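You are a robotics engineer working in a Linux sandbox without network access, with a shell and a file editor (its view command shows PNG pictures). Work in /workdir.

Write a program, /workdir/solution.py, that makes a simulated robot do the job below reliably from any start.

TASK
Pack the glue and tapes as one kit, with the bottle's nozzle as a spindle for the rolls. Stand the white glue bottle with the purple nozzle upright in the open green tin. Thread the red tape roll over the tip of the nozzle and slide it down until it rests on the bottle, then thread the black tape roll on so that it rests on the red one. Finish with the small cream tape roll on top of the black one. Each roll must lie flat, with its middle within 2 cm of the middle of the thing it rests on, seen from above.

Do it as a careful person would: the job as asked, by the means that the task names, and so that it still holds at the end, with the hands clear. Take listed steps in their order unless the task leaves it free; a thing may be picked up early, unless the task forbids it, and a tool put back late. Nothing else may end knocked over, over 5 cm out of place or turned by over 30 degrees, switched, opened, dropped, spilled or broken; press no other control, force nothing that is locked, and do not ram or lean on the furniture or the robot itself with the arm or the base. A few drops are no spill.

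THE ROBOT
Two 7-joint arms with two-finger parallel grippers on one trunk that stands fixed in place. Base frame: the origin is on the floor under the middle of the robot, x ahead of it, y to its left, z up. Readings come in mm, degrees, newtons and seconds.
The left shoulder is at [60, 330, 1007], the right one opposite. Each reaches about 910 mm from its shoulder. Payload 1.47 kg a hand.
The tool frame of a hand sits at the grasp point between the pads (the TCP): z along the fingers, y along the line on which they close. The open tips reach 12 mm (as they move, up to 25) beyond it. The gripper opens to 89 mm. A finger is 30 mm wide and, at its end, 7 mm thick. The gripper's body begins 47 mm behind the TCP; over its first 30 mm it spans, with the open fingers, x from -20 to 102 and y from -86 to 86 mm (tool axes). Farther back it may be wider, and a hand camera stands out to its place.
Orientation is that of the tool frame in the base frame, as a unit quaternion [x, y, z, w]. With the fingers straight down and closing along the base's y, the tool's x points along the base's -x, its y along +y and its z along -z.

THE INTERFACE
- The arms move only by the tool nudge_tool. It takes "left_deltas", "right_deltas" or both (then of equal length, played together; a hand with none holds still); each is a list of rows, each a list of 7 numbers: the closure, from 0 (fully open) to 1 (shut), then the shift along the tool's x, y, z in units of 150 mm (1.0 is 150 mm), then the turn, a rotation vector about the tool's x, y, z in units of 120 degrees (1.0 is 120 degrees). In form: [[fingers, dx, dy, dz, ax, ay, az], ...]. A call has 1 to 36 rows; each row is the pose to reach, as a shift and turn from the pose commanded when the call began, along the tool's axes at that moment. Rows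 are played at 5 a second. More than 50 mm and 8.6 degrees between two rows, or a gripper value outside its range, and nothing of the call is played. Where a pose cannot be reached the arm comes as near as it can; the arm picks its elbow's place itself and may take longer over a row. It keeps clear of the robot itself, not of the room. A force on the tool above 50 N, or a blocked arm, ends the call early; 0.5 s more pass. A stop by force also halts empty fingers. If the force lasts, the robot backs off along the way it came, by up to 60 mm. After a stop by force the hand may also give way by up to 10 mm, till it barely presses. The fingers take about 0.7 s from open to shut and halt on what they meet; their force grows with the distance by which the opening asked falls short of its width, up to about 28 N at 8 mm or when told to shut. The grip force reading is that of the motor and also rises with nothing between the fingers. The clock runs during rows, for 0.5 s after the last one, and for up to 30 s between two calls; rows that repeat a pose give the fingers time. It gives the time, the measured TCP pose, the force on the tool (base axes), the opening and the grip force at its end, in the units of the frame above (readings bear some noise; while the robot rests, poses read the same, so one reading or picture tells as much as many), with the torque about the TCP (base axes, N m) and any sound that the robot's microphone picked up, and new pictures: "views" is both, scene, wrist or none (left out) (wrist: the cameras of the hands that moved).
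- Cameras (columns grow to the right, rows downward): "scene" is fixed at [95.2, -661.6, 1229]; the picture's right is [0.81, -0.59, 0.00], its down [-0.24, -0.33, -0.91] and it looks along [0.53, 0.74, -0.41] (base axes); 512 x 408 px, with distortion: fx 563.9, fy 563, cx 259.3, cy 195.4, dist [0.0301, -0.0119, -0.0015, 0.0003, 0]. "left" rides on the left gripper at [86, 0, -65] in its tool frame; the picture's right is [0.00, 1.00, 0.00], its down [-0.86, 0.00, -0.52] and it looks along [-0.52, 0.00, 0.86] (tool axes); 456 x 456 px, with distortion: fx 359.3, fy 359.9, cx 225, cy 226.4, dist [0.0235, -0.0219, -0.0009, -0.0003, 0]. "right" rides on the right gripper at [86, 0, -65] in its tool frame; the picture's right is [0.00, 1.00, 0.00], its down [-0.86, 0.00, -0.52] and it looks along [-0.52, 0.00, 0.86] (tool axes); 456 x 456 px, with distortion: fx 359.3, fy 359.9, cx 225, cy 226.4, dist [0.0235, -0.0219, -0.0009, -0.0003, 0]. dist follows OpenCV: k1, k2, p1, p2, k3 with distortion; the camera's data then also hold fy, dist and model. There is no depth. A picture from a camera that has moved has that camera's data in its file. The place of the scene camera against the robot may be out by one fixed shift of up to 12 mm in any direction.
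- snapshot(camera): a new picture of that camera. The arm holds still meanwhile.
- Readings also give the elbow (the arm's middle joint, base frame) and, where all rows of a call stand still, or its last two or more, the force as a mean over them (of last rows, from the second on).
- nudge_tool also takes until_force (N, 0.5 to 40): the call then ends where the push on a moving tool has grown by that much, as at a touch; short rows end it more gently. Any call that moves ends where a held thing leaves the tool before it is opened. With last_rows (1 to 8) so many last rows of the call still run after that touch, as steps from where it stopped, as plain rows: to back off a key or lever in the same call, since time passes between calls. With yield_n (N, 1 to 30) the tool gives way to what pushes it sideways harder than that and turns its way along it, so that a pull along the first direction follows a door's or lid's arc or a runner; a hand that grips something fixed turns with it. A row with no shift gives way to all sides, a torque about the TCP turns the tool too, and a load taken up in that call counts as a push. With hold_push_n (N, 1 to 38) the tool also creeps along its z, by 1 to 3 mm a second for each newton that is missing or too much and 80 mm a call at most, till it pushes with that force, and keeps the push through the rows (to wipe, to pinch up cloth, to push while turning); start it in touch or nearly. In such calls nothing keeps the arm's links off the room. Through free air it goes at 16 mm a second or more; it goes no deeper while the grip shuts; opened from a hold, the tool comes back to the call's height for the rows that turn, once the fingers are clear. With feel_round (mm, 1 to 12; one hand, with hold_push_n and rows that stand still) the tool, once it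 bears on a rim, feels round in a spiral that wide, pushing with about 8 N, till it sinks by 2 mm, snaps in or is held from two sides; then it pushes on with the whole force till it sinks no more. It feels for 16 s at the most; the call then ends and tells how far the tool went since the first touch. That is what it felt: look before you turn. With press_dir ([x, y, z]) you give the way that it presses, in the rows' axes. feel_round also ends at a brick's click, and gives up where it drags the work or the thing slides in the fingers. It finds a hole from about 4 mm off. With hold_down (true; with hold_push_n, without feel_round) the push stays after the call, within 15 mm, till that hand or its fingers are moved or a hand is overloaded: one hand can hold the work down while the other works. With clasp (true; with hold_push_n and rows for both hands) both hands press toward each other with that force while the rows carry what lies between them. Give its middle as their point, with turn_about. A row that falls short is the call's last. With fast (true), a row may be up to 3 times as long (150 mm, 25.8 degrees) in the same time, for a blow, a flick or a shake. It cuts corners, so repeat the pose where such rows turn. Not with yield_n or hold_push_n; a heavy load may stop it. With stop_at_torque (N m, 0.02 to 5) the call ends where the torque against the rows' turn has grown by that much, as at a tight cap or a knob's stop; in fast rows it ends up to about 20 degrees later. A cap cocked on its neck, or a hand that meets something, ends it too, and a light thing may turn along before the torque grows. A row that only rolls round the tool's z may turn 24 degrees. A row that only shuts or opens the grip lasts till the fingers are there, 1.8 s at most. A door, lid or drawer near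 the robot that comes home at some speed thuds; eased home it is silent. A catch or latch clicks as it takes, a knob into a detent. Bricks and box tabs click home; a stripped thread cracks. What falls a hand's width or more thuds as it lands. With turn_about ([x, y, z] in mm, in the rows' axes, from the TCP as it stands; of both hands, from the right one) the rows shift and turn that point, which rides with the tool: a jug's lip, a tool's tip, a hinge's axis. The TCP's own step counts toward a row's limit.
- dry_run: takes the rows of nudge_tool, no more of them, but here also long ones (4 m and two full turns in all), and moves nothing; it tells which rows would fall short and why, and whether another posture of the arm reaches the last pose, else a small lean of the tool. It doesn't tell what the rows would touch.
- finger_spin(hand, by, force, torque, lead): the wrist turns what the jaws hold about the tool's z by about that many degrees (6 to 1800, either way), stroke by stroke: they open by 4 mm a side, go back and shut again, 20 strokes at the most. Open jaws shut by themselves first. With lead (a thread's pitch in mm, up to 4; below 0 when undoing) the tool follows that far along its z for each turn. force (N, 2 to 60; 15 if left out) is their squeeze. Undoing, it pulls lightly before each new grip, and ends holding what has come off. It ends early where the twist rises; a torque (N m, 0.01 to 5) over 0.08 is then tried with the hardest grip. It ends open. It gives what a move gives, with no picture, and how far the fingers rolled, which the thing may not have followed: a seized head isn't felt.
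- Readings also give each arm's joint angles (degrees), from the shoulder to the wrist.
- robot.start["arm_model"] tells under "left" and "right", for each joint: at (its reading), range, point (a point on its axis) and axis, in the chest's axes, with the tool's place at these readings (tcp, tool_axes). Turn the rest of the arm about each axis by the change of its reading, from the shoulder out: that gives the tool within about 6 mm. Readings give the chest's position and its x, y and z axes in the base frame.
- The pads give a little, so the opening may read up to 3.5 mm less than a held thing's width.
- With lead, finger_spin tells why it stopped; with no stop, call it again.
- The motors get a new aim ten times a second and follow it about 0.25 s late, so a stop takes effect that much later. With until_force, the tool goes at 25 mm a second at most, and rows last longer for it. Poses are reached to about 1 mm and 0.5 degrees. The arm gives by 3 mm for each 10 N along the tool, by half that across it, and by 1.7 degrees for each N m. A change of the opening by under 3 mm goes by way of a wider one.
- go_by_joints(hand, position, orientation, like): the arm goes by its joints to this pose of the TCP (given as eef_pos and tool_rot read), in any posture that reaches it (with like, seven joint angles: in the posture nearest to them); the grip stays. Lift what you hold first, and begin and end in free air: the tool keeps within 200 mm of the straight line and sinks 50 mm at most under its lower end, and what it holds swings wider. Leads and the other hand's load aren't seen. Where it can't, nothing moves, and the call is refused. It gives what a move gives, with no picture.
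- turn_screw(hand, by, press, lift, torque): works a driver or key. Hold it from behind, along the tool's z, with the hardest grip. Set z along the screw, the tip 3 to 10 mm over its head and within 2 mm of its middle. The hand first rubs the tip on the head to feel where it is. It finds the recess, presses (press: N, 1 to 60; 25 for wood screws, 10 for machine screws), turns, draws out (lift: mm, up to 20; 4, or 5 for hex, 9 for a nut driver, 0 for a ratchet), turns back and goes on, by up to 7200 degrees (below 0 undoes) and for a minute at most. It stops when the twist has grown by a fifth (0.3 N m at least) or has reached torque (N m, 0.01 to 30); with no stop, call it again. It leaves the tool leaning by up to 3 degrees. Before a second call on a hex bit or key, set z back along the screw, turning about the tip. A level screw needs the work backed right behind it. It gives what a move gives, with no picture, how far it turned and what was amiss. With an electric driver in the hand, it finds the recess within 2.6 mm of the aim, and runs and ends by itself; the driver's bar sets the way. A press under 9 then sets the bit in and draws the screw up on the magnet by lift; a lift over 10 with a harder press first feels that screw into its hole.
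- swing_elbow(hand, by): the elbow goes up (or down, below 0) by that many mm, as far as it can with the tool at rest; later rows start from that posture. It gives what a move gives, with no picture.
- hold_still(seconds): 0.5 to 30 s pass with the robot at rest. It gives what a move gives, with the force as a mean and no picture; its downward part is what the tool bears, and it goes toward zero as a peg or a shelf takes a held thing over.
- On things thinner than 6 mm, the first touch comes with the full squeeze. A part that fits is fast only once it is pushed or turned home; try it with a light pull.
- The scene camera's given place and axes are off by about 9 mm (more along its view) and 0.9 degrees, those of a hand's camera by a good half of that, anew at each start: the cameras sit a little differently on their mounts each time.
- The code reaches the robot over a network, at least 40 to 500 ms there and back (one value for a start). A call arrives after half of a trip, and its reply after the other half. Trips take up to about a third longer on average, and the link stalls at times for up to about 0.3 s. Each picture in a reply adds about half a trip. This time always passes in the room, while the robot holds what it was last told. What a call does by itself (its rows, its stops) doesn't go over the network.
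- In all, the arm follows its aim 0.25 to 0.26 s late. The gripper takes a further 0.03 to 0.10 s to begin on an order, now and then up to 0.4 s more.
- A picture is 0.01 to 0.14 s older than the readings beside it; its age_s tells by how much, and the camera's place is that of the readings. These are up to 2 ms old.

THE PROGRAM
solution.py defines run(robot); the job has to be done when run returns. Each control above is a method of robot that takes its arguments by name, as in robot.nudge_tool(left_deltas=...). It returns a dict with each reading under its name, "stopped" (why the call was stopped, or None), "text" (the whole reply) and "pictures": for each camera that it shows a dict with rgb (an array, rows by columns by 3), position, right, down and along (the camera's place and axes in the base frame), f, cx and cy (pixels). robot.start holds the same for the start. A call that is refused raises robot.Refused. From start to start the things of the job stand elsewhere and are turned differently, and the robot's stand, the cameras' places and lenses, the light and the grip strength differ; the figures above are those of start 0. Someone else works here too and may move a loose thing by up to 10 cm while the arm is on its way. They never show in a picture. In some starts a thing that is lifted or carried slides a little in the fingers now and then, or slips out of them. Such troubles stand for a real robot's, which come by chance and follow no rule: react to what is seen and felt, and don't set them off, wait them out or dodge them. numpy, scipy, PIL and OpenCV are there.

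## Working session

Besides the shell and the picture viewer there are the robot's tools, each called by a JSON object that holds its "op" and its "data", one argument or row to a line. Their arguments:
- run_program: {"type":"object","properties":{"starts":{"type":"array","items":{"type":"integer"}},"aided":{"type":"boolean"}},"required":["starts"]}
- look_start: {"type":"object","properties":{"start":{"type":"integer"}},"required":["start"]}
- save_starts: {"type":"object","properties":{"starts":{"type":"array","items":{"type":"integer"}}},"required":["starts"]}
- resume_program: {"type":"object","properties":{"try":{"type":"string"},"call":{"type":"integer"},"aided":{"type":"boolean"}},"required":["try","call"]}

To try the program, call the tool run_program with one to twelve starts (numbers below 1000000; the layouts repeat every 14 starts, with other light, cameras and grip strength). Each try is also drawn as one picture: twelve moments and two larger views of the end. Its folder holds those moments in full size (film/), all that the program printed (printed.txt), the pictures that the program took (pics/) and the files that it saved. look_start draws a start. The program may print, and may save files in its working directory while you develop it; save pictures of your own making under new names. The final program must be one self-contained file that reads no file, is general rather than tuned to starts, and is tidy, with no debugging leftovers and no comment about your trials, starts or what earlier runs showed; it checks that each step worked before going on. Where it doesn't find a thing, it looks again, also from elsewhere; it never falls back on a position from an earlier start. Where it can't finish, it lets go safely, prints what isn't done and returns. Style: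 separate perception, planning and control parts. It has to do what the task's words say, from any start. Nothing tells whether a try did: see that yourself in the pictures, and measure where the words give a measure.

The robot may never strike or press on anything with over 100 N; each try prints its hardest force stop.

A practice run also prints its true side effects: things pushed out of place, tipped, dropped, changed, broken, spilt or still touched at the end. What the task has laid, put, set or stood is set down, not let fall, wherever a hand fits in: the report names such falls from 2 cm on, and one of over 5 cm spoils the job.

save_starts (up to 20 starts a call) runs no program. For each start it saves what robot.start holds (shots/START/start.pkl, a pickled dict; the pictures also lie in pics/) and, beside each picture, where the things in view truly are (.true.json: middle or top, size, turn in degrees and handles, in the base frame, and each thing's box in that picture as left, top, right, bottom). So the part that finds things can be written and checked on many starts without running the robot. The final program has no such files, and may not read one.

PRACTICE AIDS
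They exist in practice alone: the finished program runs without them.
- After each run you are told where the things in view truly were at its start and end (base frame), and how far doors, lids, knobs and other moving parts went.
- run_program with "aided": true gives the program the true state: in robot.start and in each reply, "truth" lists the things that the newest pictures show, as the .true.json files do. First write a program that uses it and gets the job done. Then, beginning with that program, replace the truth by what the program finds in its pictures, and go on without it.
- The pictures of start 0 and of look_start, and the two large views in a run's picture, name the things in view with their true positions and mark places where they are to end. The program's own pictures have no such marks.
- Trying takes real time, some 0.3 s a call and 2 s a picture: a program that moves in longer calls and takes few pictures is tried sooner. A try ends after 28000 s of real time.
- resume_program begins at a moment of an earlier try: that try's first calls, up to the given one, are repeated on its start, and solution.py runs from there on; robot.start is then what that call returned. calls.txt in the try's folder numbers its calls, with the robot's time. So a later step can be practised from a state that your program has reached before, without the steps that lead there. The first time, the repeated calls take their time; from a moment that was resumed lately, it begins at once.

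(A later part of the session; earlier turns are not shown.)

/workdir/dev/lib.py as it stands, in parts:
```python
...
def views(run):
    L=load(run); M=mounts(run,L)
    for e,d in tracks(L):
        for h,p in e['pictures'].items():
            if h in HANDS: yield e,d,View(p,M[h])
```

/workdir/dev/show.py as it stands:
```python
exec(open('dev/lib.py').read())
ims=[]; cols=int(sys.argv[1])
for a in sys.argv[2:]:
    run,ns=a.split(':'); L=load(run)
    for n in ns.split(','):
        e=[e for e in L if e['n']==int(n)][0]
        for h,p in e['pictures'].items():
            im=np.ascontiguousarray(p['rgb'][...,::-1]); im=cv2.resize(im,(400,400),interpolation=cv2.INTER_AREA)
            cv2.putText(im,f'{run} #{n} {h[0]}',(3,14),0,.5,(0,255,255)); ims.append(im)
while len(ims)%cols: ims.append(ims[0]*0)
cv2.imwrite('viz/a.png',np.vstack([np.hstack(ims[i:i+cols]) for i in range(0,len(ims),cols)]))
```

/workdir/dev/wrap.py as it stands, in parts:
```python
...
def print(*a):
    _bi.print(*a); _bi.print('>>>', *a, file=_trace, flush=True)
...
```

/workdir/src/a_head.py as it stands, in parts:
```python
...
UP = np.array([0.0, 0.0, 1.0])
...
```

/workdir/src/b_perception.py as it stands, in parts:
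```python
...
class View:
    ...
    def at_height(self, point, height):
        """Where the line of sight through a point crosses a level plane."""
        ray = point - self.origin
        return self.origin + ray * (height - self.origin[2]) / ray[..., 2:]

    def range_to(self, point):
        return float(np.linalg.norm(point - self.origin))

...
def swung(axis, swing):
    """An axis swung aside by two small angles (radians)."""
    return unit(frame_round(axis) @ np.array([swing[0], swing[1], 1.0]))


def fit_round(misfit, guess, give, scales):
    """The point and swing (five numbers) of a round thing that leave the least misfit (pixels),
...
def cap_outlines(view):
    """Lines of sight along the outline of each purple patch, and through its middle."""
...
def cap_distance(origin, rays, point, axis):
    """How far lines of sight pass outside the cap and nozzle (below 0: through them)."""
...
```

```bash
cd /workdir; sed -n 350,366p runs/011_start12/trace.txt | cut -c1-200; python dev/show.py 4 011_start12:73,74 011_start24:34 011_start22:73; cat > dev/t_x.py <<'EOF'
exec(open('dev/lib.py').read())
np.set_printoptions(precision=1,suppress=True,linewidth=200)
for e,d,v in views('011_start12'):
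    if e['n'] in(73,74):
        for rays,middle in cap_outlines(v):
            guess = v.at_height(v.origin + middle, 863); pixel=v.range_to(guess)/v.focal
            mf=lambda x: cap_distance(v.origin, rays, x[:3], swung(UP, x[3:])) / pixel
            fit=fit_round(mf,np.r_[guess,0,0],0.5,(5.,.7)); print(e['n'],guess,fit,np.mean(np.abs(mf(fit))<1.2)); print(mf(fit))
EOF
python dev/t_x.py
```

```text
#213 thread/aim/carry l t559.3 [527, 215, 1028] w61.1 Fz-0.3 pic
      T glu [625, 190, 824] t0 | ins [532, 214, 1009] t0 | ins [632, 410, 759] t0 | pap [599, -56, 760] t0 | bat [625, 189, 775] t0
#214 thread/aim/carry l t561.5 [566, 205, 938] w61.1 Fz-0.1 pic
      T glu [625, 190, 824] t0 | ins [571, 204, 919] t0 | ins [632, 410, 759] t0 | pap [599, -56, 760] t0 | bat [625, 189, 775] t0
#215 aim/carry/rise l t563.6 [566, 206, 1029] w61.1 Fz0.4
      T glu [625, 190, 824] t0 | ins [571, 204, 1010] t0 | ins [632, 410, 759] t0 | pap [599, -56, 760] t0 | bat [625, 189, 775] t0
#216 thread/aim/carry l t565.0 [527, 215, 1029] w61.1 Fz0.1 pic
      T glu [625, 190, 824] t0 | ins [532, 214, 1009] t0 | ins [632, 410, 759] t0 | pap [599, -56, 760] t0 | bat [625, 189, 775] t0
>>> While threading the red roll onto the bottle: the place for it does not keep still.
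#217 let_go/put_aside/lower l t573.5 [527, 214, 921] w60.6 Fz-0.3
      T glu [625, 190, 824] t0 | ins [532, 213, 901] t0 | ins [632, 410, 759] t0 | pap [599, -56, 760] t0 | bat [625, 189, 775] t0
#218 let_go/put_aside/lower l t580.9 [527, 216, 829] w60.6 Fz0.4 STOP stopped in row 33 (left hand): the force on the tool changed by as muc
      T glu [625, 190, 824] t0 | ins [532, 215, 809] t1 | ins [632, 410, 759] t0 | pap [599, -56, 760] t0 | bat [625, 189, 775] t0
#219 put_aside/release/set_opening l t582.5 [526, 216, 829] w82.1 Fz0.3 heard:thud
      T glu [625, 190, 824] t0 | ins [593, 237, 16] t4 | ins [632, 410, 759] t0 | pap [599, -56, 760] t0 | bat [625, 189, 775] t0
#220 put_aside/release/rise l t584.4 [526, 215, 898] w82.1 Fz-1.4
      T glu [625, 190, 824] t0 | ins [594, 239, 9] t0 | ins [632, 410, 759] t0 | pap [599, -56, 760] t0 | bat [625, 189, 775] t0
73 [626.4 190.  863. ] [627.2 190.5 867.3  -0.    0. ] 0.5390070921985816
[ -0.7  -1.2  -1.9  -2.8  -3.9  -5.   -6.2  -7.   -7.6  -7.7  -7.6  -7.4  -7.1  -7.   -7.2  -7.2  -7.5  -7.7  -8.2  -8.5  -9.   -9.3  -9.7  -9.9 -10.  -10.2  -9.7  -8.9  -7.9  -6.9  -6.   -5.1  -4.2
  -3.2  -2.2  -1.   -0.5  -0.1  -0.    0.1   0.3   0.2   0.4   0.4   0.5   0.6   0.4   0.6   0.5   0.5   0.5   0.6   0.1   0.3   0.2   0.1  -0.3  -0.8  -1.3  -1.4  -1.9  -2.1  -2.4  -2.5  -2.4  -2.5
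  -2.6  -2.   -1.2  -0.8  -0.5  -0.3   0.1   0.8   0.9   1.1   1.    0.6   0.6   0.4   0.2   0.1  -0.1  -0.   -0.8  -0.9  -0.9  -1.4  -1.6  -2.6  -3.9  -4.8  -5.8  -6.9  -7.8  -8.7  -9.6  -9.8  -9.6
  -8.8  -8.   -6.9  -5.5  -4.4  -3.6  -2.7  -1.8  -0.8  -0.5  -0.4  -0.2  -0.1   0.1   0.3   0.3   0.3   0.3   0.3   0.3   0.4   0.5   0.6   0.8   0.7   0.7   0.4   0.1   0.2   0.1  -0.   -0.1  -0.4
  -0.3  -0.5  -0.4   0.1   0.4   0.4   0.3   0.1  -0.1]
74 [626.1 189.7 863. ] [ 591.4  191.6 1036.4    0.    -0. ] 1.0
[0. 0. 0. 0. 0. 0. 0. 0. 0. 0. 0. 0. 0. 0. 0. 0. 0. 0. 0. 0. 0. 0. 0. 0. 0. 0. 0. 0. 0. 0. 0. 0. 0. 0. 0. 0. 0. 0. 0. 0. 0. 0. 0. 0. 0. 0. 0. 0. 0. 0. 0. 0. 0. 0. 0. 0. 0. 0. 0. 0. 0. 0. 0. 0. 0. 0.
 0. 0. 0. 0. 0. 0. 0. 0. 0. 0. 0. 0. 0. 0. 0. 0. 0. 0. 0. 0. 0. 0. 0. 0. 0. 0. 0. 0. 0. 0. 0. 0. 0. 0. 0. 0. 0. 0. 0. 0. 0. 0. 0. 0. 0. 0. 0. 0. 0. 0. 0. 0. 0. 0. 0. 0. 0. 0. 0. 0. 0. 0. 0. 0. 0. 0.
 0. 0. 0. 0. 0. 0. 0. 0. 0.]
```

View /workdir/viz/a.png

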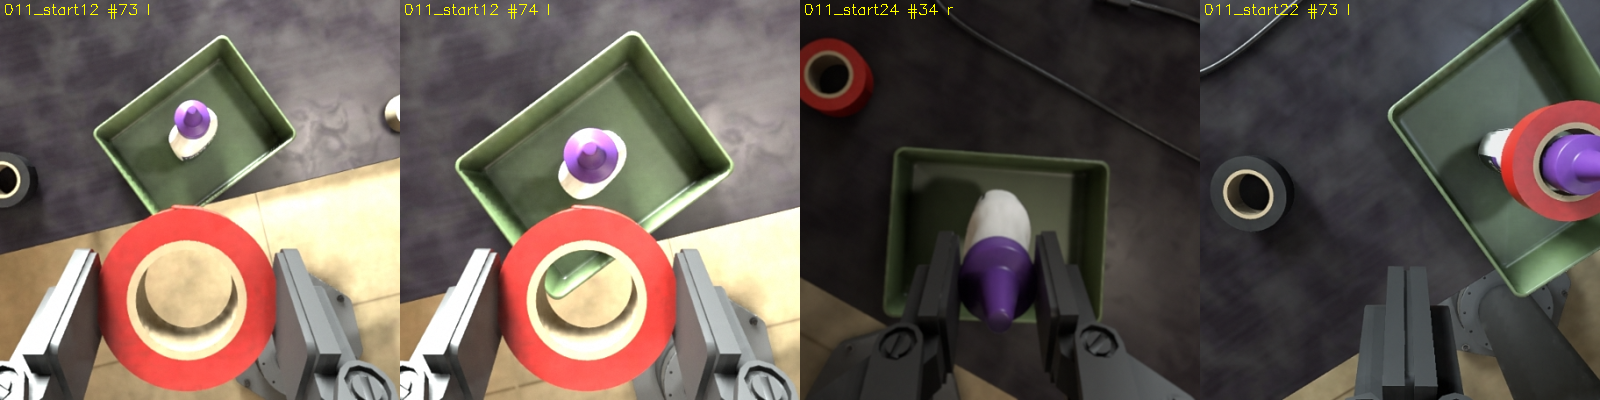

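```bash
cd /workdir; ls; wc -l src/*; cat build.sh; cat src/a_head.py
```

```text
build.sh
crop.py
dev
montage.py
pics
runs
shots
solution.py
src
start0
viz
   84 src/a_head.py
   35 src/b2_calib.py
  370 src/b_perception.py
  235 src/c_planning.py
  102 src/d_control.py
  432 src/e_job.py
 1258 total
#!/bin/bash
cd /workdir
cat src/a_head.py src/b_perception.py src/b2_calib.py src/c_planning.py src/d_control.py src/e_job.py > solution.py
if [ "$1" = dev ]; then cat dev/wrap.py >> solution.py; else sed -i '/# DEV$/d' solution.py; fi
python -c "import ast;ast.parse(open('solution.py').read())" && wc -l solution.py
"""Stand the glue bottle in the tin and stack the three tape rolls on its nozzle.

The file has four parts: perception (pictures to poses), planning (poses to grasps),
control (grasps to arm motion) and the job, which does the steps in order and checks each.
Lengths are in mm and angles in degrees; positions are in the robot's base frame.
"""
from dataclasses import dataclass

import cv2
import numpy as np
from scipy.ndimage import gaussian_filter1d, map_coordinates
from scipy.optimize import least_squares
from scipy.spatial.transform import Rotation

UP = np.array([0.0, 0.0, 1.0])
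HANDS = ("left", "right")
BENCH_HEIGHT = 750.0                    # nominal; measured anew with the hand cameras
WORK_AREA = ((280.0, 1000.0), (-700.0, 700.0))


@dataclass(frozen=True)
class RollType:
    radius: float
    height: float
    hole: float                         # radius of the hole
    ring: float                         # outer radius of the pale ring on its face
    edges: tuple                        # the ring's clear edges: radius, sign of the step outward


ROLLS = {"red": RollType(30.5, 19.0, 17.0, 20.5, ((20.5, -1),)),
         "black": RollType(30.5, 19.0, 17.0, 20.5, ((20.5, -1),)),
         "cream": RollType(21.5, 21.0, 13.2, 21.5, ((21.5, -1), (13.2, 1)))}

TIN_HALF = np.array([85.0, 65.0])
TIN_HEIGHT, TIN_FLOOR, TIN_CORNER = 50.0, 4.0, 8.0

BOTTLE_HEIGHT, BOTTLE_RADIUS = 140.0, 27.0
CAP_RADIUS, CAP_TOP = 14.1, 112.0
CAP_PROFILE = ((97.0, 13.8), (CAP_TOP, 14.2), (114.0, 7.1), (139.0, 3.4))   # height, radius
SEAT_HEIGHT = 82.0                      # where a big roll's hole meets the bottle's shoulder


def unit(v):
    return v / np.linalg.norm(v, axis=-1, keepdims=True)


def flat(heading):
    """The level unit vector at this heading."""
    return np.array([np.cos(np.radians(heading)), np.sin(np.radians(heading)), 0.0])


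def heading_of(v):
    return float(np.degrees(np.arctan2(v[1], v[0])))


def wrap(angle):
    return (angle + 180.0) % 360.0 - 180.0


def lean_between(axis, other):
    return float(np.degrees(np.arccos(np.clip(axis @ other, -1.0, 1.0))))


def lean_of(axis):
    return lean_between(axis, UP)


def frame_round(axis):
    """Three orthonormal columns of which the last is the given axis."""
    first = unit(np.cross([0.0, 1.0, 0.0] if abs(axis[1]) < 0.9 else UP, axis))
    return np.column_stack([first, np.cross(axis, first), axis])


def gap(a, b):
    """The distance between two points, seen from above."""
    return float(np.hypot(a[0] - b[0], a[1] - b[1]))


def rectangle_distance(x, y, half, corner):
    """Signed distance to a centred rectangle with round corners."""
    dx, dy = np.abs(x) - half[0] + corner, np.abs(y) - half[1] + corner
    return (np.hypot(np.maximum(dx, 0), np.maximum(dy, 0))
            + np.minimum(np.maximum(dx, dy), 0) - corner)
```

```bash
cd /workdir; cat src/b_perception.py
```

```text
# ======================================================================================
# Perception
# ======================================================================================

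CAMERA_PLACE = np.array([86.0, 0.0, -65.0])        # in the tool frame, nominal


@dataclass
class Sighting:
    """A round feature: the middle of a roll's upper face, or of the cap's top."""
    point: np.ndarray
    axis: np.ndarray
    support: float                      # the share of its outline that fits the model


@dataclass
class Tin:
    centre: np.ndarray                  # x, y
    yaw: float

    def distance(self, points):
        """Signed level distance of points to the tin's outer wall."""
        along, across = flat(self.yaw)[:2], flat(self.yaw + 90)[:2]
        offset = np.asarray(points)[..., :2] - self.centre
        return rectangle_distance(offset @ along, offset @ across, TIN_HALF, TIN_CORNER)


class View:
    """One picture with its camera's lens and pose; mount corrects the reported pose."""

    def __init__(self, picture, mount=np.zeros(6)):
        self.rgb = np.asarray(picture["rgb"], np.float32)
        self.focal = float(picture["f"])
        self.lens = np.array([[self.focal, 0, picture["cx"]],
                              [0, picture.get("fy", self.focal), picture["cy"]], [0, 0, 1]])
        self.dist = np.array(picture.get("dist", np.zeros(5)), float)
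        axes = np.column_stack([picture["right"], picture["down"], picture["along"]])
        self.reported = (np.array(picture["position"], float),
                         Rotation.from_matrix(axes).as_matrix())
        self.remount(mount)

    def remount(self, mount):
        self.origin, self.axes = mounted(*self.reported, mount)

    def project(self, points):
        """Pixel coordinates of points; those far outside the picture get -1."""
        local = (np.asarray(points, float) - self.origin) @ self.axes
        depth = np.maximum(local[..., 2], 1e-3)
        x, y = local[..., 0] / depth, local[..., 1] / depth
        k1, k2, p1, p2, k3 = self.dist
        r2 = x * x + y * y
        gain = 1 + r2 * (k1 + r2 * (k2 + r2 * k3))
        u = self.lens[0, 0] * (x * gain + 2 * p1 * x * y + p2 * (r2 + 2 * x * x))
        v = self.lens[1, 1] * (y * gain + 2 * p2 * x * y + p1 * (r2 + 2 * y * y))
        return np.where((r2 < 1.5)[..., None], np.stack([u, v], -1) + self.lens[:2, 2], -1.0)

    def rays(self, pixels):
        pixels = np.asarray(pixels, float).reshape(-1, 1, 2)
        ideal = cv2.undistortPoints(pixels, self.lens, self.dist).reshape(-1, 2)
        return unit(np.column_stack([ideal, np.ones(len(ideal))]) @ self.axes.T)

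    def inside(self, pixels, margin=1.0):
        size = np.array(self.rgb.shape[1::-1]) - 1
        return np.all((pixels >= margin) & (pixels <= size - margin), axis=-1)

    def sample(self, image, points):
        """A one-channel image's values at points in space; NaN outside the picture."""
        pixels = self.project(points)
        values = map_coordinates(image, [pixels[..., 1], pixels[..., 0]], order=1)
        return np.where(self.inside(pixels), values, np.nan)

    def at_height(self, point, height):
        """Where the line of sight through a point crosses a level plane."""
        ray = point - self.origin
        return self.origin + ray * (height - self.origin[2]) / ray[..., 2:]

    def range_to(self, point):
        return float(np.linalg.norm(point - self.origin))

    def from_above(self, image, height, step):
        """An image resampled on a level grid over the work area: grid, values, validity."""
        rays = self.rays(np.array([[0, 0], [0, 1], [1, 0], [1, 1]]) * self.rgb.shape[1::-1])
        corners = self.origin + rays * (self.origin[2] - height) / np.maximum(-rays[:, 2:], 0.01)
        xs, ys = (np.arange(np.clip(seen.min(), low, high - 60), np.clip(seen.max(), low + 60, high) + 60, step)
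                  for seen, (low, high) in zip(corners.T, WORK_AREA))
        grid = np.stack(np.meshgrid(xs, ys, [height], indexing="ij"), -1)[:, :, 0]
        pixels = self.project(grid).astype(np.float32)
        values = cv2.remap(image, pixels, None, cv2.INTER_LINEAR, borderMode=cv2.BORDER_REPLICATE)
        return grid, values, self.inside(pixels)


def mounted(origin, axes, mount):
    """A camera pose with a shift and a turn (radians) along its own axes applied."""
    return origin + axes @ mount[:3], axes @ Rotation.from_rotvec(mount[3:]).as_matrix()


def blobs(mask, least):
    """The connected parts of a mask with at least so many pixels, largest first."""
    count, labels, stats, _ = cv2.connectedComponentsWithStats(mask.astype(np.uint8))
    order = sorted(range(1, count), key=lambda i: -stats[i, cv2.CC_STAT_AREA])
    return [labels == i for i in order[:6] if stats[i, cv2.CC_STAT_AREA] >= least]


def outline(mask):
    contours, _ = cv2.findContours(mask.astype(np.uint8), cv2.RETR_EXTERNAL, cv2.CHAIN_APPROX_NONE)
    return max(contours, key=len)[:, 0].astype(float)


def steepest_fall(profiles):
    """For each row, the fractional index and the size of its steepest fall."""
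    usable = ~np.isnan(profiles).any(axis=1)
    fall = -gaussian_filter1d(np.nan_to_num(profiles), 1.5, axis=1, order=1, mode="nearest")
    rows, peak = np.arange(len(fall)), fall[:, 1:-1].argmax(axis=1) + 1
    before, best, after = (fall[rows, peak + k] for k in (-1, 0, 1))
    usable &= (best > before) & (best >= after)
    shift = 0.5 * (after - before) / np.maximum(2 * best - before - after, 1e-6)
    return peak + np.clip(shift, -1, 1), np.where(usable, best, 0.0)


def tamed(errors, scale):
    """Errors whose squares grow only slowly past the scale, so that outliers count for little."""
    return np.sign(errors) * scale * np.sqrt(np.log1p((errors / scale) ** 2))


def swung(axis, swing):
    """An axis swung aside by two small angles (radians)."""
    return unit(frame_round(axis) @ np.array([swing[0], swing[1], 1.0]))


def fit_round(misfit, guess, give, scales):
    """The point and swing (five numbers) of a round thing that leave the least misfit (pixels),
    with a swing of about give degrees expected; outliers are cut back scale by scale."""
    for scale in scales:
        guess = least_squares(lambda x: np.r_[tamed(misfit(x), scale), 0.4 * x[3:] / np.radians(give)],
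                              guess, x_scale=[1, 1, 1, 0.02, 0.02], max_nfev=20, ftol=1e-4).x
    return guess


# --- tape rolls -----------------------------------------------------------------------

SPOKES = 72


def spokes(axis, count=SPOKES):
    angles = np.linspace(0, 2 * np.pi, count, endpoint=False)
    return np.column_stack([np.cos(angles), np.sin(angles)]) @ frame_round(axis)[:, :2].T


def paleness(view, name):
    """The image in which a roll's pale ring stands out most."""
    return view.rgb.min(axis=-1) if name == "cream" else view.rgb[..., 1]


def ring_edges(view, name, point, axis, span):
    """Lines of sight to the edges of a roll's pale ring within span of where they should be,
    with each one's nominal radius and the number of its spoke."""
    lines, offsets, found = spokes(axis), np.linspace(-span, span, 33), []
    for radius, sign in ROLLS[name].edges:
        profiles = view.sample(paleness(view, name), point + lines[:, None] * (radius + offsets)[:, None])
        index, strength = steepest_fall(-sign * profiles)
        edge = point + lines * (radius + np.interp(index, np.arange(len(offsets)), offsets))[:, None]
        clear = np.flatnonzero(strength > max(0.15 * np.percentile(strength, 75), 0.15))
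        found.append((unit(edge[clear] - view.origin), np.full(len(clear), radius), clear))
    return [np.concatenate(part) for part in zip(*found)]


def fit_roll(view, name, point, axis=UP, give=0.5):
    """Fit a roll's pale ring near a guess; its axis may swing by about give degrees."""
    swing = np.zeros(2)
    for span in (4.0, 2.5, 1.5):
        pixel = view.range_to(point) / view.focal
        rays, radii, numbers = ring_edges(view, name, point, swung(axis, swing), max(span, 2.5 * pixel))
        if len(rays) < SPOKES / 3:
            return None

        def misfit(x):
            normal = swung(axis, x[3:])
            hits = view.origin + rays * ((x[:3] - view.origin) @ normal / (rays @ normal))[:, None]
            return (np.linalg.norm(hits - x[:3], axis=1) - radii) / pixel

        best = fit_round(misfit, np.r_[point, swing], give, (1.5, 0.5))
        point, swing = best[:3], best[3:]
    sighting = Sighting(point, swung(axis, swing), len(set(numbers[np.abs(misfit(best)) < 0.8])) / SPOKES)
    return sighting if sighting.support > 0.68 else None


def roll_colour(view, sighting, kind):
    """Which roll a fitted ring belongs to, by the bands inside and outside it."""
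    lines = spokes(sighting.axis)

    def band(radius, channel=1):
        return view.sample(view.rgb[..., channel], sighting.point + lines * radius) + 6.0

    def ratio(a, b, share=50):
        values = (a / b)[~np.isnan(a / b)]
        return np.percentile(values, share) if len(values) else np.nan

    ring = band(kind.ring - 1.5)
    if not ratio(band(9.0), ring, 30) < 0.75:
        return None
    if ratio(band(15.8), ring, 25) > 0.78:
        return "cream" if ratio(band(17.5, 2), band(17.5, 0)) > 0.72 else None
    if not ratio(band(kind.ring - 1.5, 2), band(kind.ring - 1.5, 0)) < 0.98:
        return None
    redness = ratio(band(25.0, 0), band(25.0))
    if redness > 1.3:
        return "red"
    return "black" if ratio(band(25.0), ring) < 0.8 else None


def find_roll(view, name, floor, give=0.5):
    """Find a roll that lies at about this height, flat to about give degrees."""
    kind, step = ROLLS[name], 1.5
    height = floor + kind.height
    image = np.log(cv2.GaussianBlur(paleness(view, name), (0, 0), 0.7) + 10.0)
    grid, plan, valid = view.from_above(image, height, step)
    radius = np.hypot(*np.mgrid[-19:20, -19:20]) * step
    bands = ((kind.hole, kind.ring), (kind.ring + 2.5, kind.ring + 7), (kind.hole - 7, kind.hole - 2))
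    ring, outer, inner = (cv2.filter2D(plan, -1, (m / m.sum()).astype(np.float32))
                          for m in ((radius >= low) & (radius <= high) for low, high in bands))
    score = np.where(valid, np.minimum(ring - outer, ring - inner), 0).astype(np.float32)
    peaks = np.argwhere((score > 0.1) & (score == cv2.dilate(score, np.ones((15, 15)))))
    for i, j in sorted(peaks, key=lambda p: -score[p[0], p[1]])[:6]:
        sighting = fit_roll(view, name, grid[i, j], give=give)
        if (sighting and abs(sighting.point[2] - height) < 10 + 0.04 * view.range_to(sighting.point)
                and roll_colour(view, sighting, kind) == name):
            return sighting
    return None


# --- glue bottle ----------------------------------------------------------------------

def purpleness(view):
    """How purple each pixel is: as a difference of levels, and as a share of its brightness."""
    red, green, blue = np.moveaxis(cv2.GaussianBlur(view.rgb, (0, 0), 0.6), -1, 0)
    strength = np.minimum(blue - green, np.minimum(4.0 * (red - green), 3.0 * (blue - red)))
    return strength, strength / (blue + green + 12)


def cap_outlines(view):
    """Lines of sight along the outline of each purple patch, and through its middle."""
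    strength, share = purpleness(view)
    for patch in blobs((share > 0.22) & (strength > 22), 60):
        level = np.maximum(strength / np.median(strength[patch]) / 0.5, share / np.median(share[patch]) / 0.66)
        _, labels = cv2.connectedComponents(cv2.dilate((level > 1).astype(np.uint8), np.ones((3, 3))))
        whole = labels == np.bincount(labels[patch]).argmax()
        fine = cv2.resize(level * whole, None, fx=3, fy=3, interpolation=cv2.INTER_LINEAR)
        pixels = (outline(fine > 1) + 0.5) / 3 - 0.5
        pixels = pixels[::max(1, len(pixels) // 120)]
        keep = view.inside(pixels, 2)
        if keep.mean() > 0.85:
            yield view.rays(pixels[keep]), view.rays(np.argwhere(patch).mean(axis=0)[::-1])[0]


def cap_distance(origin, rays, point, axis):
    """How far lines of sight pass outside the cap and nozzle (below 0: through them)."""
    heights = np.r_[np.linspace(CAP_PROFILE[0][0], CAP_TOP, 16), np.linspace(CAP_TOP + 1, CAP_PROFILE[-1][0], 27)]
    radii = np.interp(heights, *zip(*CAP_PROFILE))
    frame = frame_round(axis)
    start, rays = (origin - point) @ frame, rays @ frame
    run = (heights - CAP_TOP - start[2]) / rays[:, 2:]
    return (np.hypot(start[0] + run * rays[:, :1], start[1] + run * rays[:, 1:2]) - radii).min(axis=1)


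def find_cap(view, floor, give=0.5):
    """Find the cap of the bottle where that stands at about this height, upright to about
    give degrees."""
    height, best = floor + CAP_TOP, None
    for rays, middle in cap_outlines(view):
        if middle[2] > -0.2:
            continue
        guess = view.at_height(view.origin + middle, height - 3)
        pixel = view.range_to(guess) / view.focal

        def misfit(x):
            return cap_distance(view.origin, rays, x[:3], swung(UP, x[3:])) / pixel

        fit = fit_round(misfit, np.r_[guess, 0, 0], give, (5.0, 0.7))
        support = float(np.mean(np.abs(misfit(fit)) < max(1.2, 0.6 / pixel)))
        near = abs(fit[2] - height) < 10 + 0.07 * view.range_to(guess)
        if near and support > (best.support if best else 0.5):
            best = Sighting(fit[:3], swung(UP, fit[3:]), support)
    return best


def nozzle_at(view, point):
    """Whether something purple shows close to where a point of the nozzle should be."""
    strength, share = purpleness(view)
    points = point + np.linspace(1, 6, 6)[:, None, None] * spokes(UP, 16)
    return bool(np.sum((view.sample(share, points) > 0.16) & (view.sample(strength, points) > 8)) >= 6)


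def refind_roll(view, name, point, axis):
    """Fit the ring of a roll that may have shifted or tipped a little from this pose."""
    best = None
    for shift in np.vstack([np.zeros(3), 5 * spokes(axis, 6), 10 * spokes(axis, 10)]):
        sighting = fit_roll(view, name, point + shift, axis, give=15.0)
        if sighting and sighting.support > 0.9:
            return sighting
        if sighting and sighting.support > (best.support if best else 0.78):
            best = sighting
    return best


def find(view, name, floor, give=0.5):
    """Find the bottle's cap or a roll, standing on a level at about this height."""
    return find_cap(view, floor, give) if name == "bottle" else find_roll(view, name, floor, give)


# --- tin ------------------------------------------------------------------------------

def green_mask(view):
    """Where a picture is green, judged against the grey of the bench."""
    rgb = cv2.GaussianBlur(view.rgb, (0, 0), 1.0) + 4.0
    shares = rgb / rgb[..., 1:2]
    grey = (shares.min(axis=-1) > 0.88) & (shares.max(axis=-1) < 1.3) & (shares[..., 2] > 0.97)
    if grey.mean() > 0.05:
        shares = shares / np.sqrt(np.median(shares[grey], axis=0))
    mask = (shares[..., 0] < 0.945) & (shares[..., 2] < 0.93)
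    return cv2.morphologyEx(mask.astype(np.uint8), cv2.MORPH_OPEN, np.ones((3, 3)))


def hull_edge(view, patch):
    """The pixels of a patch's outline that lie on its convex hull, the picture's border apart."""
    pixels = outline(patch)
    hull = cv2.convexHull(pixels.astype(np.float32))
    depth = np.array([cv2.pointPolygonTest(hull, tuple(pixel), True) for pixel in pixels])
    return pixels[(depth < 2.5) & view.inside(pixels, 3)]


def find_tin(view, bench):
    """Fit the tin's silhouette to a green patch that shows at least three of its sides."""
    mask = cv2.morphologyEx(green_mask(view), cv2.MORPH_CLOSE, np.ones((9, 9)))
    for patch in blobs(mask, 1500)[:2]:
        pixels = hull_edge(view, patch)
        if len(pixels) < 100:
            continue
        rays = view.rays(pixels[::len(pixels) // 100])
        if rays[:, 2].max() > -0.1:
            continue
        hits = np.stack([view.at_height(view.origin + rays, bench + z) for z in np.linspace(2, TIN_HEIGHT, 7)])

        def misfit(x):                  # x[3] allows for a blurred or misjudged size
            return np.r_[Tin(x[:2], x[2]).distance(hits).min(axis=0) - 4 * np.tanh(x[3] / 4), 0.3 * x[3]]

        fit = min((least_squares(misfit, [*guess, 0.0], loss="cauchy", f_scale=1.5, max_nfev=20)
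                   for guess in tin_guesses(hits[-1, :, :2])), key=lambda fit: fit.cost)
        tin, on_edge = Tin(fit.x[:2], float(fit.x[2])), np.abs(fit.fun[:-1]) < 2.5
        outward = -fit.jac[:-1][on_edge, :2]
        sides = sum(np.sum(outward @ flat(tin.yaw + turn)[:2] > 0.97 * np.linalg.norm(outward, axis=1)) >= 6
                    for turn in (0, 90, 180, 270))
        in_view = view.inside(view.project(np.r_[tin.centre, bench + TIN_HEIGHT]), 70)
        if in_view and sides >= 3 and on_edge.mean() > 0.65 and np.mean(fit.fun > 6) < 0.05:
            return tin
    return None


def tin_guesses(points):
    """Poses of the tin that share a corner with the box round some points on its rim."""
    hull = cv2.convexHull(points.astype(np.float32))[:, 0]
    sides = np.roll(hull, -1, axis=0) - hull
    angles, lengths = np.arctan2(sides[:, 1], sides[:, 0]), np.linalg.norm(sides, axis=1)
    yaw = np.degrees(np.angle(np.sum(lengths ** 2 * np.exp(4j * angles)))) / 4
    for turn in (yaw, yaw + 90):
        axes = np.column_stack([flat(turn)[:2], flat(turn + 90)[:2]])
        low, high = (points @ axes).min(axis=0) + TIN_HALF, (points @ axes).max(axis=0) - TIN_HALF
        for along in (low[0], high[0]):
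            for across in (low[1], high[1]):
                yield [*(axes @ [along, across]), turn]
```

```bash
cd /workdir; cat src/b2_calib.py src/c_planning.py
```

```text
# --- the hand cameras' mounts ---------------------------------------------------------

MOUNT_SPREAD = np.r_[3.5, 3.5, 5.0, np.radians([0.4, 0.4, 0.4])]


def feature_height(name):
    """The height of a thing's sighted feature over the surface that it stands on."""
    return CAP_TOP if name == "bottle" else ROLLS[name].height


def calibrate(records, bench):
    """Find a camera's mount and the bench's height from (view, name, point) records
    of things at rest on the bench. Gives these and each record's misfit."""
    names = sorted({name for _, name, _ in records})
    bearings = [unit(point - view.origin) @ view.axes for view, _, point in records]

    def misfits(x):
        errors = []
        for (view, name, _), bearing in zip(records, bearings):
            at = 7 + 2 * names.index(name)
            origin, axes = mounted(*view.reported, x[:6])
            offset = (np.r_[x[at:at + 2], x[6] + feature_height(name)] - origin) @ axes
            errors.append(offset - bearing * (offset @ bearing))
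        return np.array(errors)

    def residuals(x):
        return np.r_[misfits(x).ravel() / 0.5, x[:6] / MOUNT_SPREAD / 2, (x[6] - bench) / 4]

    places = [np.median([p[:2] for _, n, p in records if n == name], axis=0) for name in names]
    start = np.r_[np.zeros(6), bench, np.concatenate(places)]
    scale = np.r_[MOUNT_SPREAD, np.full(len(start) - 6, 3.0)]
    fit = least_squares(residuals, start, loss="soft_l1", f_scale=2.0, x_scale=scale)
    return fit.x[:6], float(fit.x[6]), np.linalg.norm(misfits(fit.x), axis=1)


# ======================================================================================
# Planning
# ======================================================================================

OPEN_WIDTH = 89.0
CAMERA_PITCH = 31.2                     # between the camera's axis and the fingers
CALIBRATION_VIEWS = ((290, 0, 25, 0, 10), (200, -40, 30, 14, 0), (200, 0, 10, -12, -5),
                     (200, 40, 30, -14, 8), (200, 0, 42, 10, -12))       # arguments of viewpoint


@dataclass
class Pose:
    position: np.ndarray
    axes: np.ndarray                    # the tool's x, y and z as columns

    def shifted(self, shift):
        return Pose(self.position + shift, self.axes)

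    def raised(self, height):
        return self.shifted(UP * height)

    def at_height(self, height):
        return self.raised(height - self.position[2])

    def turned(self, turn, about):
        """This pose after a rotation (a matrix) about a point."""
        return Pose(about + turn @ (self.position - about), turn @ self.axes)

    def to_base(self, points):
        return self.position + points @ self.axes.T

    def to_tool(self, points):
        return (points - self.position) @ self.axes


def tool_axes(heading, tilt):
    """Fingers down and leaning by tilt toward the heading, with the camera on that side."""
    cos, sin = np.cos(np.radians(tilt)), np.sin(np.radians(tilt))
    x, z = cos * flat(heading) + sin * UP, sin * flat(heading) - cos * UP
    return np.column_stack([x, np.cross(z, x), z])


def turn_about(axis, angle):
    """The matrix of a rotation by an angle (radians) about a unit axis."""
    cross = np.array([[0, -axis[2], axis[1]], [axis[2], 0, -axis[0]], [-axis[1], axis[0], 0]])
    return np.eye(3) + np.sin(angle) * cross + (1 - np.cos(angle)) * cross @ cross


def turn_onto(start, end):
    """The matrix of the least rotation that takes one unit vector to another."""
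    axis = np.cross(start, end)
    sine = np.linalg.norm(axis)
    return turn_about(axis / max(sine, 1e-9), np.arctan2(sine, start @ end))


class Kinematics:
    """An arm's joint chain, for telling which poses it reaches at ease."""

    def __init__(self, start, hand):
        model = start["arm_model"][hand]
        chest, chest_axes = np.array(start["chest position"]), np.array(start["chest axes"])
        self.side = 1.0 if hand == "left" else -1.0
        self.zero, self.limits = np.array(model["at"]), np.array(model["range"])
        self.points = chest + np.array(model["point"]) @ chest_axes
        self.axes = unit(np.array(model["axis"]) @ chest_axes)
        self.tool = Pose(chest + np.array(model["tcp"]) @ chest_axes,
                         (np.array(model["tool_axes"]) @ chest_axes).T)
        self.shoulder = self.points[0]

    def bearing(self, point):
        return heading_of(np.asarray(point)[:2] - self.shoulder[:2])

    def forward(self, joints):
        """The tool's pose and its Jacobian."""
        turn, shift, points, axes = np.eye(3), np.zeros(3), [], []
        for point, axis, angle in zip(self.points, self.axes, np.radians(joints - self.zero)):
            points.append(turn @ point + shift)
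            axes.append(turn @ axis)
            turn = turn @ turn_about(axis, angle)
            shift = points[-1] - turn @ point
        pose = Pose(turn @ self.tool.position + shift, turn @ self.tool.axes)
        return pose, np.vstack([np.cross(axes, pose.position - np.array(points)).T / 300, np.transpose(axes)])

    def solve(self, pose):
        """Joint angles for a pose with the elbow up, or None."""
        bearing = self.bearing(pose.position)
        roll = wrap(heading_of(pose.axes[:, 0] + pose.axes[:, 2]) - bearing)
        joints = np.array([-self.side * bearing, 20, 0, 100, 0, 50, self.side * roll], float)
        weights = np.array([1, 1, 0.15, 1, 1, 1, 1])
        for _ in range(30):
            now, jacobian = self.forward(joints)
            error = np.r_[(pose.position - now.position) / 300,
                          Rotation.from_matrix(pose.axes @ now.axes.T).as_rotvec()]
            if np.linalg.norm(error) < 0.004:
                inside = (joints > self.limits[:, 0] + 12) & (joints < self.limits[:, 1] - 12)
                return joints if inside.all() else None
            jacobian = jacobian * weights
            step = weights * (jacobian.T @ np.linalg.solve(jacobian @ jacobian.T + 0.002 * np.eye(6), error))
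            joints = joints + np.degrees(step) / max(1.0, np.abs(step).max() / 0.5)
        return None

    def strain(self, pose):
        """0 for an easy pose, more near a stretched elbow or a straight wrist, inf out of reach."""
        joints = self.solve(pose)
        if joints is None or joints[3] < 38:
            return np.inf
        return max(0, 60 - joints[3]) / 20 + max(0, 20 - joints[5]) / 20 + max(0, abs(joints[4]) - 45) / 45

    def within_reach(self, pose):
        """The pose, drawn back toward the shoulder as far as it takes to reach it; or None."""
        for back in range(0, 200, 20):
            nearer = pose.shifted(-back * flat(self.bearing(pose.position)))
            if self.strain(nearer) < np.inf:
                return nearer
        return None


# --- the hand's shape and what is in its way ------------------------------------------

def tip_reach(width):
    """How far the fingertips reach past the TCP; they swing forward as they close."""
    return np.sqrt(55.0 ** 2 - (width / 2 - 9.0) ** 2) - 30.0


def box_points(xs, ys, zs, step):
    ticks = [np.linspace(low, high, int(np.ceil(abs(high - low) / step)) + 1) for low, high in (xs, ys, zs)]
    return np.stack(np.meshgrid(*ticks), -1).reshape(-1, 3)


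def hand_points(opening, width):
    """Points that fill the hand, in the tool frame, as it closes from opening to width."""
    half, tip = opening / 2, tip_reach(width)
    finger = np.vstack([box_points((-15, 15), (half, half + 7), (tip - 10, tip), 7),
                        box_points((-15, 15), (half, half + 14), (tip - 42, tip - 12), 8),
                        box_points((-10, 10), (half, half + 20), (tip - 52, tip - 42), 10),
                        box_points((-8, 8), (half + 10, half + 34), (-50, -42), 12),
                        box_points((-8, 8), (half + 20, half + 45), (-80, -58), 12)])
    return np.vstack([finger, finger * [1, -1, 1],
                      box_points((-27, 27), (-53, 53), (-100, -45), 18),
                      box_points((-40, 40), (-53, 53), (-200, -110), 23),
                      box_points((-58, -38), (-20, 20), (-120, -82), 20),
                      box_points((70, 108), (-16, 16), (-102, -62), 19),
                      box_points((-70, 45), (-55, 55), (-290, -215), 28)])


@dataclass
class Surroundings:
    """The bench, the tin, and the other things as upright posts (x, y, radius, top)."""
    bench: float
    tin: Tin
    posts: list

    def clearance(self, points):
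        def beside(level, top):
            return np.hypot(np.maximum(level, 0), np.maximum(points[:, 2] - top, 0)).min()

        wall = np.abs(self.tin.distance(points) + 1.5) - 1.5
        return min([beside(wall, self.bench + TIN_HEIGHT)]
                   + [beside(np.hypot(points[:, 0] - x, points[:, 1] - y) - radius, top)
                      for x, y, radius, top in self.posts])


# --- grasps and viewpoints ------------------------------------------------------------

@dataclass(frozen=True)
class Grasp:
    """A grip on an upright round thing, across its diameter."""
    hand: str
    heading: float
    tilt: float
    width: float
    opening: float

    def pose(self, point, heading=None):
        """The tool's pose where the thing's axis goes through point, the fingers' lowest level."""
        axes = tool_axes(self.heading if heading is None else heading, self.tilt)
        pad = point + UP * (15 * axes[2, 0] - 10 * axes[2, 2])
        return Pose(pad - axes[:, 2] * (tip_reach(self.width) - 10), axes)


def grip_width(name):
    return 2 * (CAP_RADIUS + 0.8 if name == "bottle" else ROLLS[name].radius)


def grip_height(name):
    """How far above a thing's underside the fingers end."""
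    return CAP_PROFILE[0][0] - 4 if name == "bottle" else 3.0


def grip_point(name, sighting):
    return sighting.point + sighting.axis * (grip_height(name) - feature_height(name))


def plan_grasp(arms, point, width, lifted, goals, surroundings, failed=()):
    """The easiest clear grasp at point that can also be lifted to a height and brought to the goals."""
    options = []
    for spare in (22.0, 12.0):
        opening = min(width + spare, OPEN_WIDTH)
        shape = hand_points(opening, width)
        for hand, arm in arms.items():
            distance = gap(point, arm.shoulder)
            for tilt in (0, 10, 15, 20, 25, 30, 35, 40, 45, 50) if distance < 900 else ():
                for swing in range(-120, 121, 10):
                    grasp = Grasp(hand, arm.bearing(point) + swing, tilt, width, opening)
                    clear = surroundings.clearance(grasp.pose(point).to_base(shape))
                    retry = sum(old.hand == hand and abs(wrap(old.heading - grasp.heading)) < 25 for old in failed)
                    if clear > 1.5:
                        options.append((max(0, 14 - clear) / 4 + abs(swing) / 45 + abs(tilt - 25) / 25 + 2 * retry
                                        + (22 - spare) / 12 + max(0, -arm.side * point[1]) / 100, grasp))
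    best, least, goal_strain = None, np.inf, {}
    for cost, grasp in sorted(options, key=lambda option: option[0]):
        if cost >= least:
            break
        arm, key = arms[grasp.hand], (grasp.hand, grasp.tilt)
        if key not in goal_strain:
            goal_strain[key] = max(arm.strain(grasp.pose(goal, arm.bearing(goal))) for goal in goals)
        cost += goal_strain[key]
        for pose in (grasp.pose(point), grasp.pose(point).at_height(lifted)):
            if cost < least:
                cost += arm.strain(pose) / 2
        if cost < least:
            best, least = grasp, cost
    return best


def viewpoint(arm, target, height, swing=0.0, tilt=30.0, aside=0.0, ahead=0.0):
    """A reachable pose at this height whose camera sees the target, so many degrees
    aside and ahead of its axis; swing turns the hand from the line to the shoulder."""
    axes = tool_axes(arm.bearing(target) + swing, tilt)
    pitch = np.radians(CAMERA_PITCH - ahead)
    sight = axes @ np.array([-np.sin(pitch), np.tan(np.radians(aside)), np.cos(pitch)])
    offset = axes @ CAMERA_PLACE
    camera = target + sight * (height + offset[2] - target[2]) / sight[2]
    return arm.within_reach(Pose(camera - offset, axes))
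```

```bash
cd /workdir; cat src/d_control.py; cat dev/wrap.py
```

```text
# ======================================================================================
# Control
# ======================================================================================

ROW_TIME, MOST_ROWS, ROW_SHIFT, ROW_TURN = 0.2, 36, 150.0, 120.0


class Setback(Exception):
    """A step went wrong in a way that a new look and a new try may mend."""


class Arm:
    """Moves one hand and keeps its commanded pose and its latest readings."""

    def __init__(self, robot, hand):
        self.robot, self.hand = robot, hand
        self.kinematics = Kinematics(robot.start, hand)
        self.readings = robot.start
        self.pose = self.measured()
        self.closure = float(np.clip(1 - self.width() / OPEN_WIDTH, 0, 1))

    def measured(self):
        return Pose(np.array(self.readings[self.hand + "_eef_pos"], float),
                    Rotation.from_quat(self.readings[self.hand + "_tool_rot"]).as_matrix())

    def width(self):
        return float(self.readings[self.hand + "_gripper_width"])

    def picture(self):
        """The picture that came with the last move, or else a new one."""
        picture = (self.readings.get("pictures") or {}).get(self.hand)
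        self.readings = {**self.readings, "pictures": None}
        return picture or self.robot.snapshot(camera=self.hand)["pictures"][self.hand]

    def _settle(self, target):
        """Note where a call left the hand; tell whether it got to the target."""
        now = self.measured()
        turn = Rotation.from_matrix(target.axes.T @ now.axes).magnitude()
        arrived = (not self.readings["stopped"] and np.degrees(turn) < 3
                   and np.linalg.norm(now.position - target.position) < 6)
        self.pose = target if arrived else now
        return arrived

    def _play(self, poses, look, **options):
        rows = [[self.closure, *(self.pose.to_tool(pose.position) / ROW_SHIFT),
                 *(Rotation.from_matrix(self.pose.axes.T @ pose.axes).as_rotvec(degrees=True) / ROW_TURN)]
                for pose in poses]
        self.readings = self.robot.nudge_tool(**{self.hand + "_deltas": np.array(rows).tolist()},
                                              views="wrist" if look else "none", **options)
        return self._settle(poses[-1])

    def move(self, target, speed=150.0, look=False, touch=None):
        """Go along a straight line, starting and ending gently; with touch (N), only up to
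        a contact. Tells whether the hand arrived."""
        start, shift = self.pose, target.position - self.pose.position
        turn = Rotation.from_matrix(start.axes.T @ target.axes).as_rotvec()
        count = int(max(1, np.linalg.norm(shift) / (speed * ROW_TIME), np.degrees(np.linalg.norm(turn)) / 5.0) + 0.99)
        shares = np.arange(1, count + 1) / count
        if touch is None:
            shares = shares * shares * (3 - 2 * shares)
        poses = [Pose(start.position + share * shift, start.axes @ Rotation.from_rotvec(share * turn).as_matrix())
                 for share in shares]
        options = {} if touch is None else {"until_force": touch}
        return all(self._play(poses[i:i + MOST_ROWS], look and i + MOST_ROWS >= count, **options)
                   for i in range(0, count, MOST_ROWS))

    def go(self, target, **options):
        """A move through free air that has to arrive."""
        if not self.move(target, **options):
            raise Setback(f"the {self.hand} hand did not arrive ({self.readings['stopped'] or 'out of reach'})")

    def travel(self, target):
        """Go high over the bench by the joints, which also brings the elbow up again."""
        joints = self.kinematics.solve(target)
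        try:
            self.readings = self.robot.go_by_joints(
                hand=self.hand, position=target.position.tolist(),
                orientation=Rotation.from_matrix(target.axes).as_quat().tolist(),
                **({} if joints is None else {"like": joints.tolist()}))
            if self._settle(target):
                return
        except self.robot.Refused:
            pass
        self.go(target)

    def rise(self, height, speed=120.0):
        """Go straight up to this height, if the hand is below it."""
        if self.pose.position[2] < height - 1:
            self.move(self.pose.at_height(height), speed)

    def set_opening(self, width, look=False, steps=1):
        """Bring the fingers to this opening, in so many equal steps."""
        closures = np.linspace(self.closure, 1 - width / OPEN_WIDTH, steps + 1)[1:]
        self.closure = float(closures[-1])
        rows = [[float(np.clip(closure, 0, 1))] + [0.0] * 6 for closure in closures]
        self.readings = self.robot.nudge_tool(**{self.hand + "_deltas": rows}, views="wrist" if look else "none")

    def preset_opening(self, width):
        """Let the fingers go to this opening during the next move."""
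        self.closure = float(np.clip(1 - width / OPEN_WIDTH, 0, 1))




# ---------------- development recorder (not part of the solution) ----------------
import pickle as _pk, traceback as _tb, builtins as _bi
_run = run
_trace = open('trace.txt', 'w')
def print(*a):
    _bi.print(*a); _bi.print('>>>', *a, file=_trace, flush=True)
def note(*a):
    _bi.print('...', *a, file=_trace, flush=True)
class _Rec:
    def __init__(s, r):
        s.r = r; s.start = r.start; s.Refused = r.Refused; s.log = []; s.n = 0; s.last = dict(r.start); s.prev = None
    def __getattr__(s, name):
        f = getattr(s.r, name)
        def call(**k):
            s.n += 1
            try: o = f(**k)
            except s.Refused as e:
                note(f'#{s.n} {name} REFUSED {e}'); raise
            s.last.update(o)
            h = k.get('hand') or k.get('camera') or ('left' if 'left_deltas' in k else 'right')
            if h not in ('left', 'right'): h = 'left'
            L = s.last
            fr = [x.name for x in _tb.extract_stack()[-7:-1] if x.name not in ('_play', '<genexpr>', 'run', 'move', 'go')]
            line = f"#{s.n} {'/'.join(fr[-3:])} {h[0]} t{L['time_s']} {[round(v) for v in L[h+'_eef_pos']]} w{L[h+'_gripper_width']} Fz{L[h+'_force'][2]}"
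            if o.get('stopped'): line += ' STOP ' + o['stopped'][:70]
            line += ''.join(' ' + kk[:20] + ':' + str(v)[:100] for kk, v in o.items() if 'reach' in kk or 'sound' in kk or 'hear' in kk)
            if o.get('pictures'): line += ' pic'
            s.log.append(dict(L, n=s.n, call=name, hand=h, stack=fr, pictures=o.get('pictures') or {}, truth=o.get('truth'), text=o.get('text')))
            t = [x for x in o.get('truth') or [] if 'centre' in x and x['name'] in ('glue bottle', 'insulating tape', 'paper tape roll', 'battery tin')]
            t = ' | '.join(f"{x['name'][:3]} {[round(v) for v in x['centre']]} t{x.get('tilt')}" for x in t)
            if t and t != s.prev: line += '\n      T ' + t; s.prev = t
            _bi.print(line, file=_trace, flush=True)
            return o
        return call
def run(robot):
    r = _Rec(robot)
    try: _run(r)
    finally:
        _pk.dump(r.log, open('log.pkl', 'wb')); _trace.flush()
```

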